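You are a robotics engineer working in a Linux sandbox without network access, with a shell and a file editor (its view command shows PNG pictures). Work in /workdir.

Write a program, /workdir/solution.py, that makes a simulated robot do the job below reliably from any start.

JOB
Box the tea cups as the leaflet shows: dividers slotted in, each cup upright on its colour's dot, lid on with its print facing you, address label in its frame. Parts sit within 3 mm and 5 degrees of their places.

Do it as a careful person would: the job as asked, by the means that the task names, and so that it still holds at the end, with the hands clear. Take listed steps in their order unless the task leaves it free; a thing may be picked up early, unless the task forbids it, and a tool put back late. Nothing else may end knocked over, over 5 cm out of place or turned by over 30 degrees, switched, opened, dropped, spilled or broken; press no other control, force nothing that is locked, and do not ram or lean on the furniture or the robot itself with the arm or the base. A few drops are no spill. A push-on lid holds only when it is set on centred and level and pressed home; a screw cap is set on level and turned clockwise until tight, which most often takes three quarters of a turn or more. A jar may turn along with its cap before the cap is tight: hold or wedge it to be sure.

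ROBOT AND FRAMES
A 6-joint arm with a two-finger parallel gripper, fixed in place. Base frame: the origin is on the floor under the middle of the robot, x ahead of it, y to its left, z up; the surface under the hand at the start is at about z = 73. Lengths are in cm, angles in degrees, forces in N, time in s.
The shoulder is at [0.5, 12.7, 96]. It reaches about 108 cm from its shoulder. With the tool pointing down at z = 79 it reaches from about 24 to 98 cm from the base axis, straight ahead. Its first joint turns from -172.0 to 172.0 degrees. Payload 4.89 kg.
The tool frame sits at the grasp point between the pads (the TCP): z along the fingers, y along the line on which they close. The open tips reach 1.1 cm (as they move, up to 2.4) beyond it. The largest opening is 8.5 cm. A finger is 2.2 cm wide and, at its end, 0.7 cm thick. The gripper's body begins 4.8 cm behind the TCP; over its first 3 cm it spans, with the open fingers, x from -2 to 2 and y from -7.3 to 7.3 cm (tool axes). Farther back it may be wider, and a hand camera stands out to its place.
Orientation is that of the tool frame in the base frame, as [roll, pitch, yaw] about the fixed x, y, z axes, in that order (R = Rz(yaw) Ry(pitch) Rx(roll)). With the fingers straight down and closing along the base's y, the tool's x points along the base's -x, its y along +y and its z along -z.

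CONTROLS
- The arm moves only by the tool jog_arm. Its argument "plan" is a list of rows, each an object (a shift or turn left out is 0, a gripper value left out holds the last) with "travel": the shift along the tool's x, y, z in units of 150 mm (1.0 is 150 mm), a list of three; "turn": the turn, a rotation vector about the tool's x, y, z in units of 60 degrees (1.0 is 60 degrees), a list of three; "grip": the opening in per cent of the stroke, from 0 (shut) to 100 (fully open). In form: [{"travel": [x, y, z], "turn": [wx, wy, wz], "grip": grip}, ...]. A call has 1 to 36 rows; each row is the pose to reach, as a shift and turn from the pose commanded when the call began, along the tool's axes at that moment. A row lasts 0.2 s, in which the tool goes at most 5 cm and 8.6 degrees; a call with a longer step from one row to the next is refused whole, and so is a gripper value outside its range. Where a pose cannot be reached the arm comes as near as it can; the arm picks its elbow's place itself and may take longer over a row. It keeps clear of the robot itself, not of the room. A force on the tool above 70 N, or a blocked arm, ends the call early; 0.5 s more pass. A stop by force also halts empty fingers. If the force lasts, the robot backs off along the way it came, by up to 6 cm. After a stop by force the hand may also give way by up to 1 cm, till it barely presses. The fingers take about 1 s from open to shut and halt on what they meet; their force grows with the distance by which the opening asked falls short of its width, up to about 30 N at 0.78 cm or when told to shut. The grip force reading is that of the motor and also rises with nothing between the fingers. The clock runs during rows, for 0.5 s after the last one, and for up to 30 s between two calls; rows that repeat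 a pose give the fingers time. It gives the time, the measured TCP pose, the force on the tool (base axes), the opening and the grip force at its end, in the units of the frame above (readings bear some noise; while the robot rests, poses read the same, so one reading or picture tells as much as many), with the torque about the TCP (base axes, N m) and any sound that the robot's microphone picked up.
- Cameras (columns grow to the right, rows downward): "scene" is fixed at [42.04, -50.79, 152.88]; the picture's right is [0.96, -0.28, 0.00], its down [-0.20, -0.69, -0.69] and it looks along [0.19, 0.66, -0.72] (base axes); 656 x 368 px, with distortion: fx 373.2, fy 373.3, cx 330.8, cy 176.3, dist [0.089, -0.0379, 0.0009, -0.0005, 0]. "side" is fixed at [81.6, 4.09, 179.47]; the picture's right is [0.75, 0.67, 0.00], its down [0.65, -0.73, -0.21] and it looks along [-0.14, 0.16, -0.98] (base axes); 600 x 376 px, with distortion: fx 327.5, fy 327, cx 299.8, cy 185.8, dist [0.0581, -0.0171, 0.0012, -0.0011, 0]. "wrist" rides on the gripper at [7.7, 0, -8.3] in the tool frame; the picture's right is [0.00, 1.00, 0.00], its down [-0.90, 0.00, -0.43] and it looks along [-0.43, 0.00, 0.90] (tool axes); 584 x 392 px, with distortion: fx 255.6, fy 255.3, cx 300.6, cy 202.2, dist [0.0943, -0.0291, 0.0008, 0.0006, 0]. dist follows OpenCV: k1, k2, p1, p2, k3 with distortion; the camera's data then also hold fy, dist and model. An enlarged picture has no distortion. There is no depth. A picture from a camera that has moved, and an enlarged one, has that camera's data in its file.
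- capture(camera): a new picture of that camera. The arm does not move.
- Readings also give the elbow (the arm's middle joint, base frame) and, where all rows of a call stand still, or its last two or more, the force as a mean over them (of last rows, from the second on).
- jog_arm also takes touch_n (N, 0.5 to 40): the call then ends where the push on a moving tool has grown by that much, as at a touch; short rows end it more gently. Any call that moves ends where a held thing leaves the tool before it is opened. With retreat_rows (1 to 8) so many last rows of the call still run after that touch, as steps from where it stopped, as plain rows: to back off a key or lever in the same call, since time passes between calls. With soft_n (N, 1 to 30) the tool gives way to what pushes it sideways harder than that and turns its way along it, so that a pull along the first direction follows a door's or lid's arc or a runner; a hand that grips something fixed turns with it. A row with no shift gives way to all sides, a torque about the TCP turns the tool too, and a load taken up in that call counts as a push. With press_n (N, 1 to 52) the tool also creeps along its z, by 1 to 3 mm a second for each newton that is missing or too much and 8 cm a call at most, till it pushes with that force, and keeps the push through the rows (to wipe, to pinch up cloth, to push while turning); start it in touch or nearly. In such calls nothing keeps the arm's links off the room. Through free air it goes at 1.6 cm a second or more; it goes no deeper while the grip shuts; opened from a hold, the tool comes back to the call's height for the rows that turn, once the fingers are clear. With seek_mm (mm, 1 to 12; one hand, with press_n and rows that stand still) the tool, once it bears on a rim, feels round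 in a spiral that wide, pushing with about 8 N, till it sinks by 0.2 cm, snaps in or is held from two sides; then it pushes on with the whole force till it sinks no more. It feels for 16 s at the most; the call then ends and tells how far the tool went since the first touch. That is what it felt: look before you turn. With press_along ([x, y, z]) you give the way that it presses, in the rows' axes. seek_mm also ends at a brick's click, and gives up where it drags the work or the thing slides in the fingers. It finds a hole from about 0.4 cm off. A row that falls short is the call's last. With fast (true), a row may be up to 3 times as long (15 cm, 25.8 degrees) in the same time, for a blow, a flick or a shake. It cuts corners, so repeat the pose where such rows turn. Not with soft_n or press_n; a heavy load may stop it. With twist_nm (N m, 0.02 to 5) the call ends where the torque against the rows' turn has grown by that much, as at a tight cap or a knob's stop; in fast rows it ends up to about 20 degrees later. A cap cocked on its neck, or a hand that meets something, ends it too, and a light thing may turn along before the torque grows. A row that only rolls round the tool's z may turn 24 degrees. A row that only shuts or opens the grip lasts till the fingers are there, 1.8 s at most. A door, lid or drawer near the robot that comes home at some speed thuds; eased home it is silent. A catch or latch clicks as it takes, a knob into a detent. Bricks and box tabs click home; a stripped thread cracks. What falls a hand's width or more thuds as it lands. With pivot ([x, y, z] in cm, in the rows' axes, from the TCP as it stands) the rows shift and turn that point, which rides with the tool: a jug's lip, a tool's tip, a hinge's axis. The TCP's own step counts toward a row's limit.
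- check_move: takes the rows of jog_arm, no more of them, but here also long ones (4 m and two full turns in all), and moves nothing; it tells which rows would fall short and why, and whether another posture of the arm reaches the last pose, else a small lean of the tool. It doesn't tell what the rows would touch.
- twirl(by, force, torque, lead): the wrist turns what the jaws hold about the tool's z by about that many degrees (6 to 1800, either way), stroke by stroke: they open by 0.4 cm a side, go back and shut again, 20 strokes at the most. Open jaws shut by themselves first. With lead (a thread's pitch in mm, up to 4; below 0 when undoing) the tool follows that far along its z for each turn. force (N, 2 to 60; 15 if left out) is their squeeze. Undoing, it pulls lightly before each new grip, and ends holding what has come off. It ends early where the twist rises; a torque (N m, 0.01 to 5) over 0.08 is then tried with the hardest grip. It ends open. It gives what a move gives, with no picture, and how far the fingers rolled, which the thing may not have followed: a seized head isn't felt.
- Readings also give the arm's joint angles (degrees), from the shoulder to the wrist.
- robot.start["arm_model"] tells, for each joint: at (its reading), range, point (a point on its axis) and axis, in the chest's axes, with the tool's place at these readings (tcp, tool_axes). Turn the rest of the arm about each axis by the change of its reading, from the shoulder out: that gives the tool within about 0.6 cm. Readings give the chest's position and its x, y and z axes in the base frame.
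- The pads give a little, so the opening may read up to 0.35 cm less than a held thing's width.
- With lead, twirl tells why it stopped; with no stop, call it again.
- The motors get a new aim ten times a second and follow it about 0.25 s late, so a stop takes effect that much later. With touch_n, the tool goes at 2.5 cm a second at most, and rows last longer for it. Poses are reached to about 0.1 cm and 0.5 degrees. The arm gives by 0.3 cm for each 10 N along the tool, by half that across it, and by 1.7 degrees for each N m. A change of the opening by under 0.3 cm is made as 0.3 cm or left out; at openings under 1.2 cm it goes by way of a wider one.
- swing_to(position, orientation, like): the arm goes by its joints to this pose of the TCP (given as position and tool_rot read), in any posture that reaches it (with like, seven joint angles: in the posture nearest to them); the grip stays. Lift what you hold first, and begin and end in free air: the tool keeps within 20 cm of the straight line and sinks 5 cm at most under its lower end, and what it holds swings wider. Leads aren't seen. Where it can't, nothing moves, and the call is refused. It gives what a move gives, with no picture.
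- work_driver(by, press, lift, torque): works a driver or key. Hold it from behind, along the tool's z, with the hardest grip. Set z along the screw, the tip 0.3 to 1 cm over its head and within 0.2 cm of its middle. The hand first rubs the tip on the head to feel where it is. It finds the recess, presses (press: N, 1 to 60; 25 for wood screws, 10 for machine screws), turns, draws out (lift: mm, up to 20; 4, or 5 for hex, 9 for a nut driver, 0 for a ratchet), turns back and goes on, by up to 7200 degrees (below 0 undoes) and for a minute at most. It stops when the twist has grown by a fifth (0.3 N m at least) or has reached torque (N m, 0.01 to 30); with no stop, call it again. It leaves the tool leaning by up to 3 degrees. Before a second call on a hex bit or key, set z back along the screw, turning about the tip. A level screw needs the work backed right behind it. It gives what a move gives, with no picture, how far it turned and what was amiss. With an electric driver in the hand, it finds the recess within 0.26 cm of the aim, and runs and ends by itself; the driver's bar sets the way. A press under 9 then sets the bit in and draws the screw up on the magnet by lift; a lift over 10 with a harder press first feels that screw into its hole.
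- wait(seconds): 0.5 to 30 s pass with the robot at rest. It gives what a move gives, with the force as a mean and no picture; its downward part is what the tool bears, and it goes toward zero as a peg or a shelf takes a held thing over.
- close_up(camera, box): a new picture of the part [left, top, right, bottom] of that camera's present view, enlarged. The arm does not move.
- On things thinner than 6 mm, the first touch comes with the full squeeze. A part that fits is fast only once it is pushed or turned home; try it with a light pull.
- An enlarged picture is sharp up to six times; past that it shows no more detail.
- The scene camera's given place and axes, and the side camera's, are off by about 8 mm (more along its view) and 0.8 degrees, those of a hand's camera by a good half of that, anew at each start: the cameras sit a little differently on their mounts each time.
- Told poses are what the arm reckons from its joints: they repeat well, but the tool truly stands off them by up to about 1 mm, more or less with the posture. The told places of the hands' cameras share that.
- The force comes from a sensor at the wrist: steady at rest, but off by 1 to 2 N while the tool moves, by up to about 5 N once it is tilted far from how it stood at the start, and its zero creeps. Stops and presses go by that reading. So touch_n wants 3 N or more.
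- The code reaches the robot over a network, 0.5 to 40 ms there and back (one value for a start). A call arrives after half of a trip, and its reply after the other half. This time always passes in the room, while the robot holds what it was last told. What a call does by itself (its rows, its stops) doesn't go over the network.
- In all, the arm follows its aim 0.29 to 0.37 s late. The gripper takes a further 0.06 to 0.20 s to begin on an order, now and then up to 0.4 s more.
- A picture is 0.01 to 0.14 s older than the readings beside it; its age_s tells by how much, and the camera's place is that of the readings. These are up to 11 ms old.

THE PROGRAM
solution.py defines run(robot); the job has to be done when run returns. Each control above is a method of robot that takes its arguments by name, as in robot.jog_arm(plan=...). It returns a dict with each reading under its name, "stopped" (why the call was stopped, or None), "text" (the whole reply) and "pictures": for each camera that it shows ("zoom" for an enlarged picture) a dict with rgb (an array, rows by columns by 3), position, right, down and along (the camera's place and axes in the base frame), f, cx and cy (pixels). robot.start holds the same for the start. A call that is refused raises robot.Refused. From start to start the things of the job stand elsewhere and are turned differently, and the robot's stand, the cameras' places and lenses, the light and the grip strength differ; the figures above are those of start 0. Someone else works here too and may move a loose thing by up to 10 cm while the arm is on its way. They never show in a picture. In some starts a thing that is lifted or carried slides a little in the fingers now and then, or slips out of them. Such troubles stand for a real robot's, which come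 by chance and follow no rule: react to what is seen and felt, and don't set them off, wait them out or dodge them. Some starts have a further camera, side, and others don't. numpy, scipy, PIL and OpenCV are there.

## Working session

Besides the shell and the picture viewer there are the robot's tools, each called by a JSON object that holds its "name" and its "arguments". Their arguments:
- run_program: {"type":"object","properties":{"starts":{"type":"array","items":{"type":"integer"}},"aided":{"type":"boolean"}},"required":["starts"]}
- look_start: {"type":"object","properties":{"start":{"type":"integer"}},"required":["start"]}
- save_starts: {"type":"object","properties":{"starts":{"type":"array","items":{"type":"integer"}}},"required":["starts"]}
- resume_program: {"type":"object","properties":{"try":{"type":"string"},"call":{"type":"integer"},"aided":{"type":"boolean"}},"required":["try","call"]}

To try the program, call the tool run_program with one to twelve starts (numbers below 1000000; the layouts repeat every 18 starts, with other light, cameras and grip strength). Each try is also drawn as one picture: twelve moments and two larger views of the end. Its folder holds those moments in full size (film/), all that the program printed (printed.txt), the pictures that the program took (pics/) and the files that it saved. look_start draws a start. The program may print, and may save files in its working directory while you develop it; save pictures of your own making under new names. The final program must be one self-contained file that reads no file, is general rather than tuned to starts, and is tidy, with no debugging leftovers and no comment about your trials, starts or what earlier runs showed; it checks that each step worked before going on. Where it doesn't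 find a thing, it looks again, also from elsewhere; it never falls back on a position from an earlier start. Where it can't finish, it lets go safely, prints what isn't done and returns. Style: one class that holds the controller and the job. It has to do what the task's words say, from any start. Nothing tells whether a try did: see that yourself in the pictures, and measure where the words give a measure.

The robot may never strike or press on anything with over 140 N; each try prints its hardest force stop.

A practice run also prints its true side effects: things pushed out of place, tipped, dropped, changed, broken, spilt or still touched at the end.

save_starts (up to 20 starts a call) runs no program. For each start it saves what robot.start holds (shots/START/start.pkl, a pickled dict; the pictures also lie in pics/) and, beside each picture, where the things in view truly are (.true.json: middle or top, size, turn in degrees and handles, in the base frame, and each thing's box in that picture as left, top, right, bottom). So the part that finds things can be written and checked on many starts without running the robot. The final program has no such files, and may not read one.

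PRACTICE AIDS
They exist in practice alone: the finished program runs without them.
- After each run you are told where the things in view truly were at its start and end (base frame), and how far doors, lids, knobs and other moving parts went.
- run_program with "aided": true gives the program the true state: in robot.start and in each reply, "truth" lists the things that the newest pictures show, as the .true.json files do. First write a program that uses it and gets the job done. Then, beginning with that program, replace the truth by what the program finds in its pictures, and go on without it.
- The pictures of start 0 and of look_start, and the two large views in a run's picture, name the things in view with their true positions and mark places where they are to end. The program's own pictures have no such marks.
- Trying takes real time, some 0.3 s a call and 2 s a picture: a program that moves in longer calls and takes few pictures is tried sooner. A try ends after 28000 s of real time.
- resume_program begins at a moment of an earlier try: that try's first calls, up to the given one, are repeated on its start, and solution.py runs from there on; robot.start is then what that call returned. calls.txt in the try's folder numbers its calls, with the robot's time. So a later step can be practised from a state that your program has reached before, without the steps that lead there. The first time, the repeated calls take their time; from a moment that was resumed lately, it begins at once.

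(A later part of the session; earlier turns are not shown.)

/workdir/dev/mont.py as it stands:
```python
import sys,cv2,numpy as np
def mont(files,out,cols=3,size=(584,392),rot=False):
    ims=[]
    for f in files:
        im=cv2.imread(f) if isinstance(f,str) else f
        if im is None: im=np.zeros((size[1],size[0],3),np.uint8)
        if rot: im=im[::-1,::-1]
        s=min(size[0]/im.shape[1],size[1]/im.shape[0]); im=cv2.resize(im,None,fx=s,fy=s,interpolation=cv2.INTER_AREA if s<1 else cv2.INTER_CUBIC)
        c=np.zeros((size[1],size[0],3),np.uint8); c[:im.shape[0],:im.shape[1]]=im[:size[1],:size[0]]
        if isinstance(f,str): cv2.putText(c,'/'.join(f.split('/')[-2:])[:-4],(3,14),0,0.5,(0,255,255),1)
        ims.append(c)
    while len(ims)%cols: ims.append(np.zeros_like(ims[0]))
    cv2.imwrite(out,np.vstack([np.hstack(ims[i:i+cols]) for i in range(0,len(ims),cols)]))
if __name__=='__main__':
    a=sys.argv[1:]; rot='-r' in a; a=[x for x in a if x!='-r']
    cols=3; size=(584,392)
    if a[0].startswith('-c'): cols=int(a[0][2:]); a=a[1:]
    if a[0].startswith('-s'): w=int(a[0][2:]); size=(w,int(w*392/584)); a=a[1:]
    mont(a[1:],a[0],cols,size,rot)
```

```bash
cd /workdir && d=$(ls -d runs/* | tail -1); grep "###" $d/log.txt | cut -c5-90; python3 dev/mont.py -c4 -s400 v/m.png $d/d*w.png
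```

```text
a0 ([-0.02, -0.1], 1.3) 0.04 [72.55, 9.18, 83.8] [0.3, 0.8, -0.1]
c0 ([-0.01, -0.1], 1.1) 0.97 [72.56, 9.17, 83.58] [0.3, 0.9, 1.1]
a1 ([0.03, -0.12], 0.7) 0.04 [72.61, 9.24, 83.82] [0.7, 0.6, -0.2]
c1 ([0.02, -0.11], 0.6) 1.01 [72.63, 9.14, 83.57] [-0.2, 0.1, 1.7]
a2 ([0.0, -0.05], 0.6) 0.04 [72.67, 9.23, 83.94] [-0.1, 0.7, -0.1]
c2 ([-0.01, -0.07], 0.9) 0.97 [72.69, 9.2, 83.58] [0.2, 1.1, 0.7]
a3 ([0.0, -0.08], 1.3) 0.04 [72.72, 9.16, 83.85] [0.2, 0.8, 0.0]
c3 ([0.03, -0.06], 0.9) 1.01 [72.75, 9.1, 83.6] [-0.2, 0.2, 1.4]
a4 ([0.07, -0.05], 1.5) 0.04 [72.7, 9.23, 83.81] [0.2, 0.2, 0.0]
c4 ([0.09, -0.03], 1.1) 1.01 [72.77, 9.25, 83.57] [-1.3, -0.6, 3.1]
a5 ([0.09, -0.08], 1.0) 0.04 [72.7, 9.25, 83.87] [0.1, 0.5, 0.4]
c5 ([-0.01, -0.12], 1.8) 0.97 [72.71, 9.21, 83.57] [0.3, 0.6, 0.8]
a6 ([0.1, -0.12], 1.8) 0.04 [72.74, 9.17, 83.86] [0.2, 0.5, -0.2]
c6 ([0.93, -0.08], 1.4) 1.04 [72.73, 9.14, 83.65] [0.3, -0.8, 0.2]
a7 ([0.06, -0.1], 1.3) 0.04 [72.88, 9.05, 84.63] [-0.7, -0.1, -0.2]
c7 ([0.01, -0.12], 0.3) 1.01 [72.92, 9.0, 83.63] [-0.2, 0.2, 0.3]
a8 ([0.37, 0.13], 2.5) 0.25 [73.05, 8.84, 83.85] [-1.2, -9.1, -0.6]
c8 ([0.31, 0.08], 0.5) 1.01 [73.15, 9.14, 83.59] [0.0, 0.3, 1.5]
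a9 ([0.12, 0.02], 1.1) 0.04 [72.93, 9.14, 83.88] [-0.1, 0.5, -0.2]
c9 ([0.11, 0.02], 1.1) 0.97 [72.92, 9.11, 83.57] [-0.2, 0.5, 1.6]
a10 ([0.42, 0.01], 2.3) 0.07 [72.91, 8.94, 84.41] [-0.1, -5.0, 0.4]
c10 ([0.68, 0.1], 0.1) 1.01 [73.03, 9.1, 83.58] [0.2, 0.2, 1.3]
a11 ([0.12, -0.06], 1.7) 0.04 [72.73, 9.17, 83.85] [-0.4, 0.2, 0.3]
c11 ([0.13, -0.06], 1.4) 0.97 [72.74, 9.15, 83.58] [-0.2, 0.7, 1.1]
a12 ([0.1, 0.02], 0.5) 0.04 [72.78, 9.19, 83.84] [-0.1, 0.1, -0.1]
c12 ([0.1, -0.01], 0.0) 0.97 [72.81, 9.21, 83.58] [0.3, 0.8, 1.2]
a13 ([0.06, -0.07], 0.8) 0.04 [72.66, 9.25, 83.76] [0.4, 0.0, -0.3]
c13 ([0.2, -0.1], 1.4) 1.01 [72.68, 9.19, 83.6] [-0.2, 0.0, 0.8]
a14 ([0.05, -0.04], 0.7) 0.04 [72.73, 9.18, 83.82] [0.1, -0.1, 0.1]
c14 ([0.06, -0.03], 0.5) 1.01 [72.77, 9.12, 83.61] [0.4, -0.3, 1.1]
a15 ([0.08, -0.0], 1.1) 0.04 [72.7, 9.3, 83.55] [0.1, 0.2, -0.4]
c15 ([-0.1, -0.01], 1.6) 1.01 [72.71, 9.26, 83.53] [0.3, 0.9, 1.5]
```

View /workdir/v/m.png

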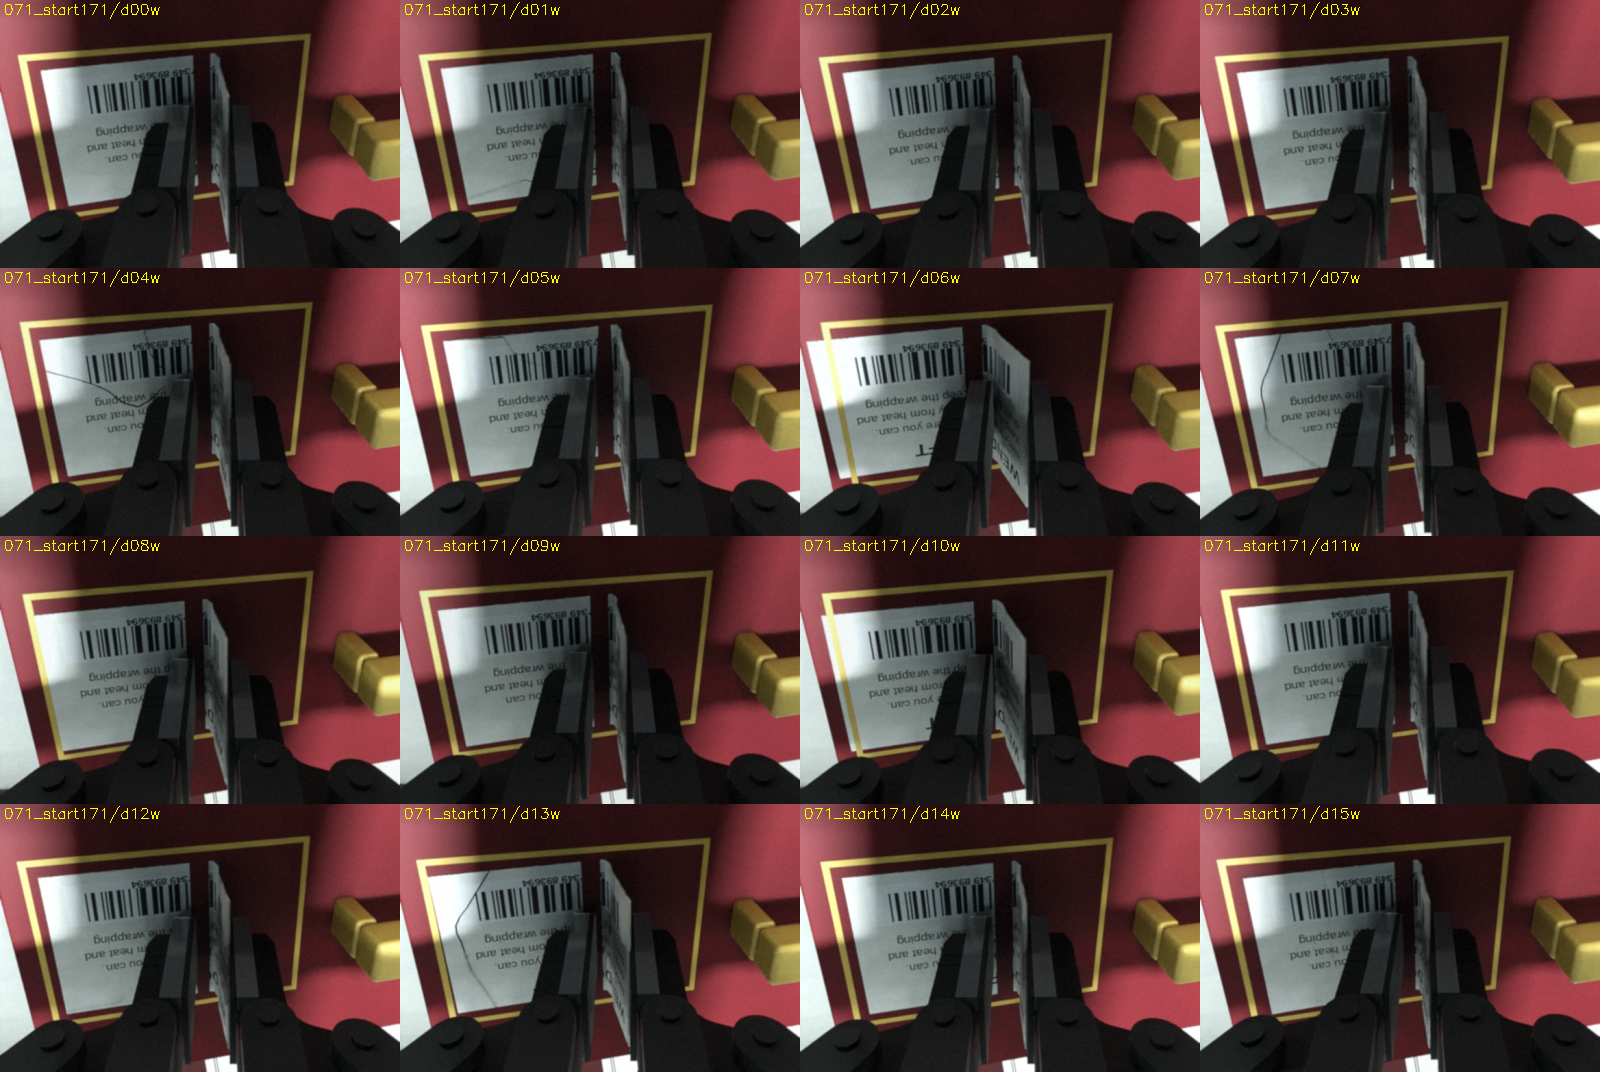

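```bash
cd /workdir; cat dev/build.sh; wc -l src/*; cat src/00_head.py src/10_geom.py
```

```text
#!/bin/bash
cat /workdir/src/*.py > /workdir/dev/main.py
cat /workdir/dev/main.py "$@" > /workdir/solution.py
python3 -m py_compile /workdir/solution.py
   56 src/00_head.py
  175 src/10_geom.py
  432 src/12_fit.py
  333 src/20_ctrl.py
  517 src/30_job.py
 1513 total
"""Pack ten tea cups into their gift box: dividers, cups, lid, address label.

Lengths are in cm, angles in degrees, forces in N; places are in the base frame.
"""
from contextlib import suppress
from functools import partial
from itertools import product
from types import SimpleNamespace

import cv2
import numpy as np
from scipy import ndimage
from scipy.optimize import least_squares
from scipy.signal import fftconvolve
from scipy.spatial.transform import Rotation

X, Y, Z = np.eye(3)

# The hand; a step is the way gone in one row of a move.
STROKE = 8.5
CAMERA_AT = np.array([7.7, 0.0, -8.3])
CAMERA_TILT = 25.4
ROLL_LIMIT = 168.0
FREE_STEP, CARRY_STEP = 3.4, 1.0
TRIES = 5

# The box; heights count from the table, and the far row of cells comes first.
TABLE_ABOUT = 73.0
FLOOR, WALL = 1.3, 5.3
PITCH = 4.9
DOT_RADIUS = 1.41
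BOX_HALF = np.array([5.57, 12.9])
CELLS = np.array([[row * PITCH / 2, col * PITCH, 0.0] for row in (1, -1) for col in range(-2, 3)])
HUES = {"red": 358, "yellow": 45, "green": 140, "blue": 220}

# The parts.
LONG, SHORT = 25.0, 10.3
NOTCHES = PITCH * np.array([-1.5, -0.5, 0.5, 1.5])
DIVIDER_HEIGHT, DIVIDER_THICKNESS = 4.0, 0.3
RACK_TOP, RACK_HEIGHT = 4.48, 2.2
CUP_HEIGHT, CUP_WAIST, CUP_RADIUS, CUP_BORE, CUP_FOOT = 6.2, 5.3, 2.1, 1.75, 1.66
LID_HALF, LID_HEIGHT, LID_SEAT = np.array([13.25, 5.93]), 6.9, 1.2
HANDLE_HALF, HANDLE_HEIGHT = np.array([3.1, 0.7]), 2.7
FRAME_AT, FRAME_HALF, FRAME_LINE = 8.42, np.array([4.1, 2.9]), 0.2
LABEL_HALF, LABEL_HEIGHT = np.array([3.7, 2.5]), 3.52
LABEL_THIRD, LABEL_PINCH, LABEL_PLAY = 2.47, 2.05, 1.0
LEAFLET_WIDTH, LEAFLET_LEAN = 42.8, 60.0

# Slopes of the label's far, middle and near third as it is let down, and as the hand then stands up over it.
LETTING_DOWN = np.vstack([np.linspace((62, 62, 62), (0, 21, 62), 12), (0, 15, 62), (0, 10, 62)])
STANDING_UP = np.linspace((0, 10, 62), (0, 4, 102), 12)

# Shifts along the box's x and y, and twists, tried in turn where a part meets a rim.
NUDGES = np.array([(0, 0, 0), (0, 1, 0), (0, -1, 0), (1, 0, 0), (-1, 0, 0), (0, 0, 1), (0, 0, -1), (1, 1, 0), (-1, -1, 0),
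                   (-1, 1, 0), (1, -1, 0), (0, 2, 0), (0, -2, 0), (2, 0, 0), (-2, 0, 0)]) * (0.12, 0.11, 0.5)

def turn(axis, degrees):
    """Rotation matrix about a unit axis."""
    return Rotation.from_rotvec(np.asarray(axis, float) * degrees, degrees=True).as_matrix()


def turn_vector(matrix):
    return Rotation.from_matrix(matrix).as_rotvec(degrees=True)


def facing(yaw=0.0, pitch=0.0, lean=0.0):
    """Tool axes, fingers down. At yaw 0 the camera is on the robot's side; pitch below 0 points away from it.

    The lean is the slope of the line on which the jaws close.
    """
    return Rotation.from_euler("ZXY", [yaw, lean, pitch], degrees=True).as_matrix() * [-1.0, 1.0, -1.0]


def heading(vector):
    return np.degrees(np.arctan2(vector[1], vector[0]))


def wrap(angle, period=360.0):
    return (angle + period / 2) % period - period / 2


def angle_between(first, second):
    return np.degrees(np.arctan2(np.linalg.norm(np.cross(first, second)), first @ second))


def rotation_onto(first, second):
    """The least rotation that turns the first direction into the second."""
    axis = np.cross(first, second)
    return turn(axis / max(np.linalg.norm(axis), 1e-12), angle_between(first, second))


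def flat(vector):
    """Length in the horizontal plane."""
    return np.linalg.norm(np.asarray(vector)[..., :2], axis=-1)


def within(miss, distance, degrees):
    """Whether a miss, a shift with a turn, is known and no greater than this."""
    return bool(miss) and flat(miss[0]) < distance and abs(miss[1]) < degrees


def at_height(point, z):
    return np.array([point[0], point[1], z], float)


def tip_reach(opening):
    """How far the fingertips stand beyond the TCP at this opening."""
    return np.sqrt(5.71 ** 2 - (opening / 2 - 0.6) ** 2) - 3.28


def circle(count):
    angles = np.arange(count) * 2 * np.pi / count
    return np.stack([np.cos(angles), np.sin(angles), np.zeros(count)], 1)


def make_view(picture, mount=np.zeros(6), opening=STROKE):
    """A picture with its camera model; mount corrects the told place and axes of the camera."""
    left, _, right = np.linalg.svd(np.array([picture[k] for k in ("right", "down", "along")], float).T)
    view = SimpleNamespace(
        rgb=np.asarray(picture["rgb"], np.float32), opening=opening,
        told_place=np.array(picture["position"], float), told_axes=left @ right,
        focal=np.array([picture["f"], picture.get("fy", picture["f"])], float),
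        middle=np.array([picture["cx"], picture["cy"]], float),
        dist=np.array(picture.get("dist", np.zeros(5)), float))
    remount(view, mount)
    return view


def remount(view, mount):
    view.place = view.told_place + view.told_axes @ mount[:3]
    view.axes = view.told_axes @ Rotation.from_rotvec(mount[3:], degrees=True).as_matrix()


def project(view, points):
    """Pixels of the points; those behind or far beside the camera land outside the picture."""
    local = (np.asarray(points, float) - view.place) @ view.axes
    depth = np.maximum(local[..., 2], 1e-3)
    x, y = local[..., 0] / depth, local[..., 1] / depth
    k1, k2, p1, p2, k3 = view.dist
    r = np.minimum(x * x + y * y, 2.5)
    gain = 1 + r * (k1 + r * (k2 + r * k3))
    bent = np.stack([x * gain + np.clip(2 * p1 * x * y + p2 * (r + 2 * x * x), -0.1, 0.1),
                     y * gain + np.clip(2 * p2 * x * y + p1 * (r + 2 * y * y), -0.1, 0.1)], -1)
    return np.clip(bent * view.focal + view.middle, -1e4, 1e4)


def in_picture(view, points, border=2):
    pixels = project(view, points)
    return np.all((pixels >= border) & (pixels <= np.array(view.rgb.shape[1::-1]) - 1 - border), axis=-1)


def sample(view, points):
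    """Colours at a two-dimensional array of points."""
    pixels = project(view, points).astype(np.float32)
    colours = cv2.remap(view.rgb, pixels[..., 0], pixels[..., 1], cv2.INTER_CUBIC, borderMode=cv2.BORDER_REPLICATE)
    return np.clip(colours, 0, 255)


def level_grid(centre, half, step):
    """Points of a level plane round the centre; rows run along x and columns along y."""
    xs, ys = (np.arange(-int(h / step), int(h / step) + 1) * step for h in np.broadcast_to(half, 2))
    return np.asarray(centre, float) + xs[:, None, None] * X + ys[None, :, None] * Y


def saturation(rgb):
    return (rgb.max(-1) - rgb.min(-1)) / (rgb.max(-1) + 12)


def hue(rgb):
    return np.degrees(np.arctan2(np.sqrt(3) * (rgb[..., 1] - rgb[..., 2]),
                                 2 * rgb[..., 0] - rgb[..., 1] - rgb[..., 2])) % 360


def colour_name(rgb):
    """The name of the prevailing colour among the samples."""
    rgb = np.median(rgb.reshape(-1, 3), axis=0)
    if (rgb.max() - rgb.min()) / (rgb.max() + 3) < 0.36:
        return "white"
    return min(HUES, key=lambda name: abs(wrap(hue(rgb) - HUES[name])))


def radii(radius, step):
    """Offsets of a square kernel as complex numbers."""
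    ticks = np.arange(-int(radius / step) - 1, int(radius / step) + 2) * step
    return ticks[:, None] + 1j * ticks[None, :]


def peak_offsets(score, offsets):
    """For each row of scores, the offset of its peak (between the samples) and the peak's height."""
    rows = np.arange(len(score))
    best = np.clip(np.argmax(score, 1), 1, score.shape[1] - 2)
    before, peak, after = score[rows, best - 1], score[rows, best], score[rows, best + 1]
    shift = np.clip(0.5 * (after - before) / np.maximum(2 * peak - before - after, 1e-9), -1, 1)
    return offsets[best] + shift * (offsets[1] - offsets[0]), peak


def find_dot_grid(view, centre, half):
    """The likeliest middle and turn of the two rows of coloured dots, with a score."""
    step = 0.25
    grid = level_grid(at_height(centre, TABLE_ABOUT + FLOOR), half, step)
    rgb = sample(view, grid)
    vivid = np.clip(saturation(rgb), 0.2, 0.5) / 0.3 * in_picture(view, grid)
    r = np.abs(radii(2.3, step))
    inner, outer = r < 1.1, (r > 1.7) & (r < 2.3)
    spots = np.clip(fftconvolve(vivid, inner / inner.sum() - outer / outer.sum(), "same"), 0, 0.7)
    best = (0.0, None, 0.0)
    for yaw in range(-30, 31, 3):
        score = sum(ndimage.shift(spots, -cell[:2] / step, order=0) for cell in CELLS @ turn(Z, yaw).T) / 0.7
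        index = np.unravel_index(np.argmax(score), score.shape)
        if score[index] > best[0]:
            best = (score[index], grid[index], float(yaw))
    return best


def find_dot(view, centre, reach):
    """The middle of the dark ring round a dot near this place, or None where too little of it shows."""
    rays = circle(40)
    for span in (reach, 0.3, 0.25):
        offsets = np.linspace(max(DOT_RADIUS - span, 0.3), DOT_RADIUS + span, 41)
        points = centre + rays[:, None] * offsets[None, :, None]
        if not in_picture(view, points).all():
            return None
        light = np.log(sample(view, points).max(-1) + 10)
        ridge = ndimage.gaussian_filter1d(light, 0.08 / (offsets[1] - offsets[0]), axis=1, order=2, mode="nearest")
        ring = centre + rays * peak_offsets(ridge, offsets)[0][:, None]
        fit = least_squares(lambda p: np.append(flat(ring[:, :2] - p[:2]) - p[2], 0.3 * (p[2] - DOT_RADIUS)),
                            [centre[0], centre[1], DOT_RADIUS], loss="cauchy", f_scale=0.04)
        centre = at_height(fit.x, centre[2])
    return centre if np.mean(np.abs(fit.fun) < 0.06) > 0.8 and abs(fit.x[2] - DOT_RADIUS) < 0.15 else None
```

```bash
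cd /workdir; cat src/12_fit.py
```

```text
def shows(view, points):
    """Whether the points lie in the picture and clear of the fingers."""
    local = (np.asarray(points, float) - view.place) @ view.axes
    across, down = (local[..., k] / np.maximum(local[..., 2], 1e-3) for k in (0, 1))
    return in_picture(view, points) & ((down < 0.08 + 0.006 * view.opening) | (np.abs(across) < view.opening / 24))


def light(rgb):
    return np.log(rgb + 12)


def slope(values, step, order=1, blur=0.7):
    """A derivative along each row of samples, per pixel; the samples lie step pixels apart."""
    return ndimage.gaussian_filter1d(values, blur / step, 1, order=order, mode="nearest") / step ** order


def any_edge(rgb, step, _scale=None):
    return np.linalg.norm(slope(light(rgb), step), axis=-1)


def rising_edge(rgb, step, _scale):
    return slope(np.sqrt(rgb.max(-1)), step) / 4


def paper_edge(rgb, step, _scale):
    white = rgb.min(-1)
    return -2 * slope(white, step) / (white.max(1, keepdims=True) + 12)


def gold_line(rgb, step, scale):
    """How clearly the frame's line runs through each sample, at scale pixels to the centimetre."""
    blur = max(0.8, 0.4 * FRAME_LINE * scale)
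    return -slope(np.sqrt(np.maximum(rgb[..., 1] - 0.6 * rgb[..., 2], 0) + 4) / 3, step, 2, blur) * blur ** 2


def fit_outline(views, model, state, reaches, response=any_edge, weights=None):
    """Fit a model's edges to the pictures. The model gives points and tangents for a state and a view.

    Returns the state and the share of the model's visible points that found an edge where the fit puts it.
    """
    start = state = np.array(state, float)
    weights = np.full(len(state), 0.05) if weights is None else np.asarray(weights)
    for reach in reaches:
        marks, count = [], 0
        for view in views:
            points, tangents = model(state, view)
            index = np.flatnonzero(shows(view, points))
            if len(index) < 3:
                continue
            pixels = project(view, points[index])
            normals = (project(view, points[index] + 0.01 * tangents[index]) - pixels)[:, ::-1] * [-1, 1]
            normals /= np.linalg.norm(normals, axis=1, keepdims=True) + 1e-12
            scale = view.focal[0] / np.median((points[index] - view.place) @ view.axes[:, 2])
            span = max(reach * scale, 1.2)
            offsets = np.linspace(-1, 1, 81) * (span + 3 + 0.15 * scale)
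            rays = (pixels[:, None] + normals[:, None] * offsets[None, :, None]).astype(np.float32)
            rgb = cv2.remap(view.rgb, rays[..., 0], rays[..., 1], cv2.INTER_CUBIC, borderMode=cv2.BORDER_REPLICATE)
            inside = np.abs(offsets) <= span
            shift, strength = peak_offsets(
                response(np.clip(rgb, 0, 255), offsets[1] - offsets[0], scale)[:, inside], offsets[inside])
            found = (strength > 0.04) & (np.abs(shift) < 0.95 * span)
            marks.append((view, index[found], (pixels + normals * shift[:, None])[found], normals[found], scale))
            count += len(index)
        if count == 0 or sum(len(mark[1]) for mark in marks) < 2 * len(state):
            return state, 0.0

        def misfit(state):
            return np.concatenate([np.sum((project(view, model(state, view)[0][index]) - pixels) * normals, 1) / scale
                                   for view, index, pixels, normals, scale in marks] + [weights * (state - start)])

        fit = least_squares(misfit, state, loss="cauchy", f_scale=reach / 5)
        state = fit.x
    limits = np.concatenate([np.full(len(mark[1]), max(0.05, 0.6 / mark[4])) for mark in marks])
    return state, np.sum(np.abs(fit.fun[:len(limits)]) < limits) / count


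def edge_field(rgb):
    """The direction of the edges in a picture as doubled angles, of length near 1 where an edge is clear."""
    logs = ndimage.gaussian_filter(light(rgb), (0.8, 0.8, 0))
    slopes = np.gradient(logs, axis=0) + 1j * np.gradient(logs, axis=1)
    return np.sum(slopes ** 2, -1) / (np.sum(np.abs(slopes) ** 2, -1) + 0.04 ** 2)


def peaks(score, least, spacing):
    """Indices of the local maxima above the least score, the highest first."""
    found = np.argwhere((score == ndimage.maximum_filter(score, spacing)) & (score > least))
    return sorted(map(tuple, found), key=lambda index: -score[index])


def bore_outline(centre, axes=np.eye(3)):
    rays = circle(48) @ axes.T
    return centre + rays * CUP_BORE, np.cross(axes[:, 2], rays)


def blend(views, grid, feature, margin=0.0):
    """A feature of the pictures on a level grid, averaged over the views; the steepest and least glaring count most."""
    total, seen = 0.0, 1e-4
    step = grid[1, 0, 0] - grid[0, 0, 0]
    for view in views:
        rgb = sample(view, grid)
        clear = ndimage.uniform_filter(np.float32(shows(view, grid)), 2 * int(margin / step) + 1, mode="nearest") > 0.9
        glare = ndimage.uniform_filter(np.float32(rgb.max(-1) > 240), int(4 / step))
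        steepness = (view.place[2] - grid[0, 0, 2]) / np.linalg.norm(grid - view.place, axis=-1)
        weight = clear * steepness ** 3 * (1.05 - glare) ** 2
        total, seen = total + weight * feature(rgb), seen + weight
    return total / seen


def match(grid, radius, yaws, *layers):
    """Slide a turning template over the grid. A layer is a feature map and its weights at (along, across).

    An edge field counts as 1 on edges across the yaw and -1 on edges along it.
    Returns the best score at each place and the yaw that gave it.
    """
    offsets = radii(radius, grid[1, 0, 0] - grid[0, 0, 0])
    best, best_yaw = np.full(grid.shape[:2], -np.inf), np.zeros(grid.shape[:2])
    for yaw in yaws:
        spin = np.exp(-1j * np.radians(yaw))
        local = offsets * spin
        score = sum(cv2.filter2D(np.float32((feature * spin ** 2).real if np.iscomplexobj(feature) else feature), -1,
                                 np.float32(weights(local.real, local.imag)), borderType=cv2.BORDER_CONSTANT)
                    for feature, weights in layers)
        best_yaw[score > best] = yaw
        best = np.maximum(best, score)
    return best, best_yaw


def mean_over(mask):
    return mask / np.sum(mask)


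def outside(along, across, half):
    """The distance beyond a rectangle's outline; below 0 within it."""
    return np.maximum(np.abs(along) - half[0], np.abs(across) - half[1])


def tinted(rgb, middle, spread, least):
    """From 0 to 1, how surely a colour has about that hue and at least that saturation."""
    return (np.clip((saturation(rgb) - least) / 0.1, 0, 1)
            * np.clip((spread - np.abs(wrap(hue(rgb) - middle))) / 8, 0, 1))


def card_brown(rgb):
    return tinted(rgb, 32, 24, 0.15)


def maroon(rgb):
    return tinted(rgb, 350, 24, 0.2)


def thin_lines(rgb):
    """From 0 to 1, how clearly a thin bright line of the dividers' colour runs through each sample."""
    logs = light(rgb[..., :2]).mean(-1)
    xx, xy, yy = (ndimage.gaussian_filter(logs, 1.3, order=order) for order in ((2, 0), (1, 1), (0, 2)))
    brown = np.maximum(card_brown(rgb), card_brown(ndimage.gaussian_filter(rgb, (2, 2, 0))))
    on_lid = ndimage.maximum_filter(ndimage.grey_opening(maroon(rgb), 3), 9)
    return np.clip((np.hypot(xx - yy, 2 * xy) - xx - yy) / 0.08, 0, 1) * brown * (1 - on_lid)


def find_dividers(views, centre, half, length, yaws=range(0, 180, 2)):
    """Standing dividers of this length whose top edges lie at the centre's height, the clearest first."""
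    grid = level_grid(centre, half, 0.12)

    def weights(along, across):
        strip, past = np.exp(-(across / 0.16) ** 2), np.abs(along) - length / 2
        return mean_over(strip * (past < 0)) - 0.5 * mean_over(strip * (past > 0.2) * (past < 1.5))

    score, yaw = match(grid, length / 2 + 1.5, yaws, (blend(views, grid, thin_lines), weights))
    return [SimpleNamespace(place=grid[index], yaw=yaw[index], length=length, score=score[index])
            for index in peaks(score, 0.3, int(6 / 0.12))]


def find_lid(views, centre, half):
    """The lid whose top lies at the centre's height; its yaw points from the handle to the frame."""
    grid = level_grid(centre, half, 0.25)

    def top(along, across):
        beyond = outside(along, across, LID_HALF)
        return mean_over(beyond < 0) - 0.5 * mean_over((beyond > 0.2) * (beyond < 1.5))

    def frame(along, across):
        beyond = np.abs(outside(along - FRAME_AT, across, FRAME_HALF))
        return mean_over(beyond < 0.25) - mean_over((beyond > 0.5) * (beyond < 1.0))

    def card(rgb):
        return ndimage.grey_closing(maroon(rgb), 5)

    def gilding(rgb):
        logs = light(rgb[..., 1])
        return np.clip((logs - ndimage.grey_opening(logs, 5)) / 0.4, 0, 1) * ndimage.maximum_filter(maroon(rgb), 5)

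    score, yaw = match(grid, 17, range(0, 360, 3), (blend(views, grid, card), top), (blend(views, grid, gilding), frame))
    index = np.unravel_index(np.argmax(score), score.shape)
    return SimpleNamespace(place=grid[index], yaw=yaw[index], score=score[index])


def find_labels(views, centre, half):
    """Places where a label may lie at the centre's height, the clearest first; the yaw is the way its text reads."""
    grid = level_grid(centre, half, 0.15)

    def paper(rgb):
        logs = light(rgb.min(-1))
        sheet = ndimage.grey_closing(logs, 7)
        return np.clip((logs - ndimage.minimum_filter(sheet, 9)) / 0.12, 0, 1) * (saturation(rgb) < 0.2)

    def ink(rgb):
        logs = light(rgb.max(-1))
        return np.clip((ndimage.grey_closing(logs, 7) - logs) / 0.2, 0, 1)

    def margin(along, across):
        beyond = outside(along, across, LABEL_HALF)
        return mean_over((beyond < -0.08) * (beyond > -0.4)) - mean_over((beyond > 0.1) * (beyond < 0.45))

    def barcode(along, across):
        return mean_over(outside(along, across + 1.4, (2.5, 0.45)) < 0) - mean_over(np.abs(outside(along, across, LABEL_HALF)) < 0.3)

    score, yaw = match(grid, 5.2, range(0, 360, 4), (blend(views, grid, paper), margin), (blend(views, grid, ink), barcode))
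    return [SimpleNamespace(place=grid[index], yaw=yaw[index], score=score[index]) for index in peaks(score, 0.3, 60)]


def find_leaflet(views, centre, half):
    """The middle of the leaflet's lower edge, which lies at the centre's height, and the way it leans back."""
    grid = level_grid(centre, half, 0.25)

    def brighter(rgb):
        return np.clip(ndimage.gaussian_filter(light(rgb.min(-1)), 1, order=(1, 0)) / 0.06, -1, 1)

    def foot(along, across):
        strip, past = np.exp(-(along / 0.3) ** 2), np.abs(across) - LEAFLET_WIDTH / 2
        return mean_over(strip * (past < 0)) - 0.3 * mean_over(strip * (past > 0.3) * (past < 3))

    score, yaw = match(grid, LEAFLET_WIDTH / 2 + 3, np.arange(-20, 20.1, 1), (blend(views, grid, brighter), foot))
    index = np.unravel_index(np.argmax(score), score.shape)
    up, side, _ = (turn(Z, yaw[index]) @ turn(Y, -LEAFLET_LEAN)).T
    ys = np.arange(-50, 50, 0.2)
    sheet = grid[index] + np.arange(1, 12)[:, None, None] * up + ys[:, None] * side
    rise = sum(np.mean(np.clip(slope(light(sample(view, sheet).min(-1)), 1, blur=2) / 0.06, -1, 1) * shows(view, sheet), 0)
               for view in views)
    width = round(LEAFLET_WIDTH / 0.2)
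    middle = ys[np.argmax(rise[:-width] - rise[width:])] + LEAFLET_WIDTH / 2
    return SimpleNamespace(place=grid[index] + side * middle, yaw=yaw[index], score=score[index])


def find_cups(views, centre, half):
    """Upright cups whose rims lie at the centre's height, the clearest first."""
    grid = level_grid(centre, half, 0.1)
    offsets = radii(CUP_RADIUS + 0.3, 0.1)
    ring = sum(np.exp(-((np.abs(offsets) - radius) / 0.1) ** 2) for radius in (CUP_BORE, CUP_RADIUS))
    kernel = mean_over(ring) * np.exp(-2j * np.angle(offsets))
    score = blend(views, grid, lambda rgb: fftconvolve(edge_field(rgb), kernel, "same").real, 1.8)
    cups = []
    for index in peaks(score, 0.57, 35):
        watching = [view for view in views if shows(view, bore_outline(grid[index])[0]).mean() > 0.8]
        place, share = fit_outline(watching, lambda p, _: bore_outline(at_height(p, centre[2])), grid[index][:2],
                                   (0.25, 0.12), rising_edge)
        place = at_height(place, centre[2])
        if share > 0.3:
            inside = place + circle(24)[None] * np.array([1.3, 1.6, 1.9])[:, None, None]
            colour = colour_name(np.array([sample(view, inside) for view in watching]))
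            cups.append(SimpleNamespace(place=place, axis=Z, colour=colour, share=share, score=score[index]))
    return cups


def cup_outline(rim, axis, view):
    """Points and tangents on the silhouette of a cup."""
    side = np.cross(axis, view.place - rim)
    side /= np.linalg.norm(side)
    arc = np.linspace(0.3, np.pi - 0.3, 14)
    profiles = [(np.linspace(0.2, CUP_WAIST - 0.1, 12), np.full(12, CUP_RADIUS)),
                np.linspace((CUP_WAIST, CUP_RADIUS), (CUP_HEIGHT, CUP_FOOT), 6)[1:-1].T]
    curves = [rim - np.outer(depths, axis) + np.outer(widths, side) * sign for depths, widths in profiles for sign in (1, -1)]
    for end, radius, out in ((rim, CUP_RADIUS, axis), (rim - axis * CUP_HEIGHT, CUP_FOOT, -axis)):
        bulge = np.cross(axis, side) * np.sign((view.place - end) @ out)
        curves.append(end + radius * (np.outer(np.cos(arc), side) + np.outer(np.sin(arc), bulge)))
    return np.concatenate(curves), np.concatenate([np.gradient(curve, axis=0) for curve in curves])


def upright(cup):
    return cup.axis[2] > 0.95


def cup_middle(cup):
    return cup.place - cup.axis * CUP_HEIGHT / 2


def fit_fallen_cup(views, middle, yaw):
    """The cup that lies about there, with its mouth whichever way along the yaw fits better; None if none does."""
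    def pose(state):
        axis = turn(Z, state[3]) @ turn(Y, state[4]) @ X
        return state[:3] + axis * CUP_HEIGHT / 2, axis

    views = sorted((view for view in views if shows(view, middle + circle(8) * 3).all()),
                   key=lambda view: np.linalg.norm(view.place - middle))[:5]
    state, share = max((fit_outline(views, lambda state, view: cup_outline(*pose(state), view), [*middle, way, 0],
                                    (0.8, 0.4, 0.2), any_edge, [0.05, 0.05, 0.3, 0.003, 0.02])
                        for way in (yaw, yaw + 180)), key=lambda fit: fit[1])
    if share < 0.5:
        return None
    rim, axis = pose(state)
    top = state[:3] + np.linspace(-2, 2, 9)[:, None, None] * axis + circle(6) * 0.8 + Z * 1.6
    return SimpleNamespace(place=rim, axis=axis, colour=colour_name(np.array([sample(view, top) for view in views])),
                           share=share)


def find_fallen_cups(views, centre, half):
    """Places at the centre's height, and yaws, where something like a cup lies on its side; the clearest first."""
    grid = level_grid(centre, half, 0.15)

    def outline(along, across):
        sides = np.exp(-((np.abs(across) - CUP_RADIUS) / 0.25) ** 2) * (np.abs(along) < 2.5)
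        ends = np.exp(-((np.abs(along) - CUP_HEIGHT / 2) / 0.5) ** 2) * (np.abs(across) < 1.3)
        return 0.7 * mean_over(ends) - mean_over(sides)

    score, yaw = match(grid, 5, range(0, 180, 6), (blend(views, grid, edge_field, 0.6), outline))
    return [(grid[index], yaw[index], score[index]) for index in peaks(score, 0.8, 20)]


def rectangle(half, step=0.25, inset=0.35):
    """Points on the outline of a level rectangle, with their anticlockwise tangents."""
    points, tangents = [], []
    for quarter in range(4):
        out, ahead = turn(Z, 90 * quarter)[:, :2].T
        span = half[1 - quarter % 2] - inset
        for t in np.linspace(-span, span, int(2 * span / step)):
            points.append(out * half[quarter % 2] + ahead * t)
            tangents.append(ahead)
    return np.array(points), np.array(tangents)


def placed(outline, place, axes):
    return place + outline[0] @ axes.T, outline[1] @ axes.T


def fit_level(views, outline, thing, reaches, response):
    """The place and yaw at which a level outline fits the pictures, starting from the thing's; its size may give a little."""
    height = thing.place[2]
    state, share = fit_outline(views, lambda p, _: placed(outline, at_height(p, height), turn(Z, p[2]) * p[3]),
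                               [*thing.place[:2], thing.yaw, 1], reaches, response, [0.05, 0.05, 0.005, 5])
    return SimpleNamespace(place=at_height(state, height), yaw=state[2], share=share * (abs(state[3] - 1) < 0.04))


def frame_outline():
    """The line of the gold frame, from the middle of the lid's top."""
    points, tangents = rectangle(FRAME_HALF)
    return points + X * FRAME_AT, tangents


def hand_points(opening):
    """Points on the hand's surface, in the tool frame."""
    half, tip = opening / 2, tip_reach(opening)
    profile = np.array([(3.75, 0, -10), (2.0, 0, -7.8), (2.0, 0, -4.8), (2.0, half + 0.4, -1.8), (1.1, half, -1.6),
                        (1.1, half, tip), (1.1, half + 0.7, tip), (1.1, half + 1.3, tip - 0.8), (1.4, half + 1.3, -1.2),
                        (1.4, half + 3.2, -2.2), (2.0, max(half + 3.7, 6.2), -5.5), (2.0, 7.3, -7.8), (3.75, 3.75, -10)])
    camera = np.array([(3.75, 1.5, -9.3), (6.3, 1.5, -9.3), (8.8, 1.5, -8.2), (9.8, 1.5, -10.6), (7.3, 1.5, -11.7)])
    cable = np.array([(-2.0, 1.5, -8.2), (-5.7, 1.5, -8.2), (-5.7, 1.5, -12.0)])

    def dense(corners):
        return np.concatenate([np.linspace(a, b, 4)[:-1] for a, b in zip(corners, corners[1:])] + [corners[-1:]])

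    return np.concatenate([dense(profile) * (x, y, 1) for x in (-1, 0, 1) for y in (-1, 1)]
                          + [dense(part) * (1, y, 1) for part in (camera, cable) for y in (-1, 0, 1)])


def pinching(yaw, elevation):
    """Tool axes that point along the yaw and down by the elevation, with one finger over the other."""
    return turn(Z, yaw) @ turn(Y, elevation - 90) @ facing(90)


def measure_divider(view, divider):
    """The divider's place and yaw from a picture taken nearly in its plane, or None where it is not there."""
    along, across, _ = turn(Z, divider.yaw).T
    half = divider.length / 2
    ts, ss = np.arange(-half + 0.2, half - 0.1, 0.1), np.arange(-50, 51) * 0.025
    pixel = np.linalg.norm(divider.place - view.place) / view.focal[0]
    rgb = sample(view, divider.place + ts[:, None, None] * along + ss[None, :, None] * across)
    edges = np.minimum(any_edge(rgb, 0.025 / pixel), 0.3)
    tops = np.sqrt(np.roll(edges, 6, 1) * np.roll(edges, -6, 1)) * card_brown(rgb) * light(rgb[..., 0])
    ends = np.arange(-36, 37) / 2
    first, last = (grid[..., None] for grid in np.meshgrid(ends, ends, indexing="ij"))
    columns = 50 + first + (last - first) * (ts + half) / (2 * half)
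    score = ndimage.map_coordinates(tops, [np.arange(len(ts)) + 0 * columns, columns], order=1).mean(-1)
    first, last = ends[list(np.unravel_index(np.argmax(score), score.shape))] * 0.025
    yaw = divider.yaw + np.degrees((last - first) / (2 * half))
    place, along = divider.place + across * (first + last) / 2, turn(Z, yaw) @ X

    # Its place along that line comes from the long one's notches, or from the short one's end away from the camera.
    offsets = np.arange(-60, 61) * 0.025
    if divider.length == LONG:
        rgb = sample(view, place + along * np.add.outer(NOTCHES, offsets)[..., None])
        marks = slope(light(rgb[..., 0]), 0.025, 2, 0.15) / 200
    else:
        rgb = sample(view, place + along * (half + offsets)[:, None] + across * np.array([-0.06, 0, 0.06])[:, None, None])
        tint = rgb[..., 0] - rgb[..., 2]
        marks = -slope(tint, 0.025 / pixel, blur=1.0) / max(tint.max(), 5) / 3
    (shift,), (strength,) = peak_offsets(marks.sum(0)[None, 10:-10], offsets[10:-10])
    if score.max() < 0.4 or strength < 0.04:
        return None
    return SimpleNamespace(place=place + along * shift, yaw=yaw, length=divider.length)


def fit_lid(views, lid, reaches):
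    """The lid's pose, fitted to the line of its frame from a guess; None where the pictures don't bear it out."""
    outline = frame_outline()

    def pose(state):
        return lid.place + lid.axes @ state[:3], lid.axes @ turn(state[3:], 1)

    state, share = fit_outline(views, lambda state, _: placed(outline, *pose(state)), np.zeros(6), reaches, gold_line,
                               [0.05, 0.05, 0.05, 0.02, 0.01, 0.01])
    place, axes = pose(state)
    return SimpleNamespace(place=place, axes=axes, yaw=heading(axes[:, 0]), share=share) if share > 0.6 else None


def label_path(goal, slopes):
    """Tool poses that give the label's thirds these slopes while its far edge rests where it is to end.

    The goal has the label's place and yaw, and the depth to which its near third is pinched.
    """
    along = turn(Z, goal.yaw) @ X
    lengths = LABEL_THIRD + np.array([0, 0, tip_reach(0) - goal.pinch])
    return [(goal.place + along * (LABEL_HALF[0] - lengths @ np.cos(np.radians(row))) + Z * (lengths @ np.sin(np.radians(row))),
             pinching(goal.yaw, row[2])) for row in slopes]


def fit_label(view, near, thirds, reach=0.45):
    """The level label within reach of a guess, fitted by the outline of these thirds; None where it is not seen."""
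    points, tangents = rectangle(LABEL_HALF, 0.15, 0.25)
    part = np.isin(np.round(points[:, 0] / LABEL_THIRD), thirds)
    label = fit_level([view], (points[part], tangents[part]), near, np.geomspace(reach, 0.12, 4), paper_edge)
    margin = label.place + (points[part] * 0.9) @ turn(Z, label.yaw).T
    return label if label.share > 0.7 and colour_name(sample(view, margin[None])) == "white" else None
```

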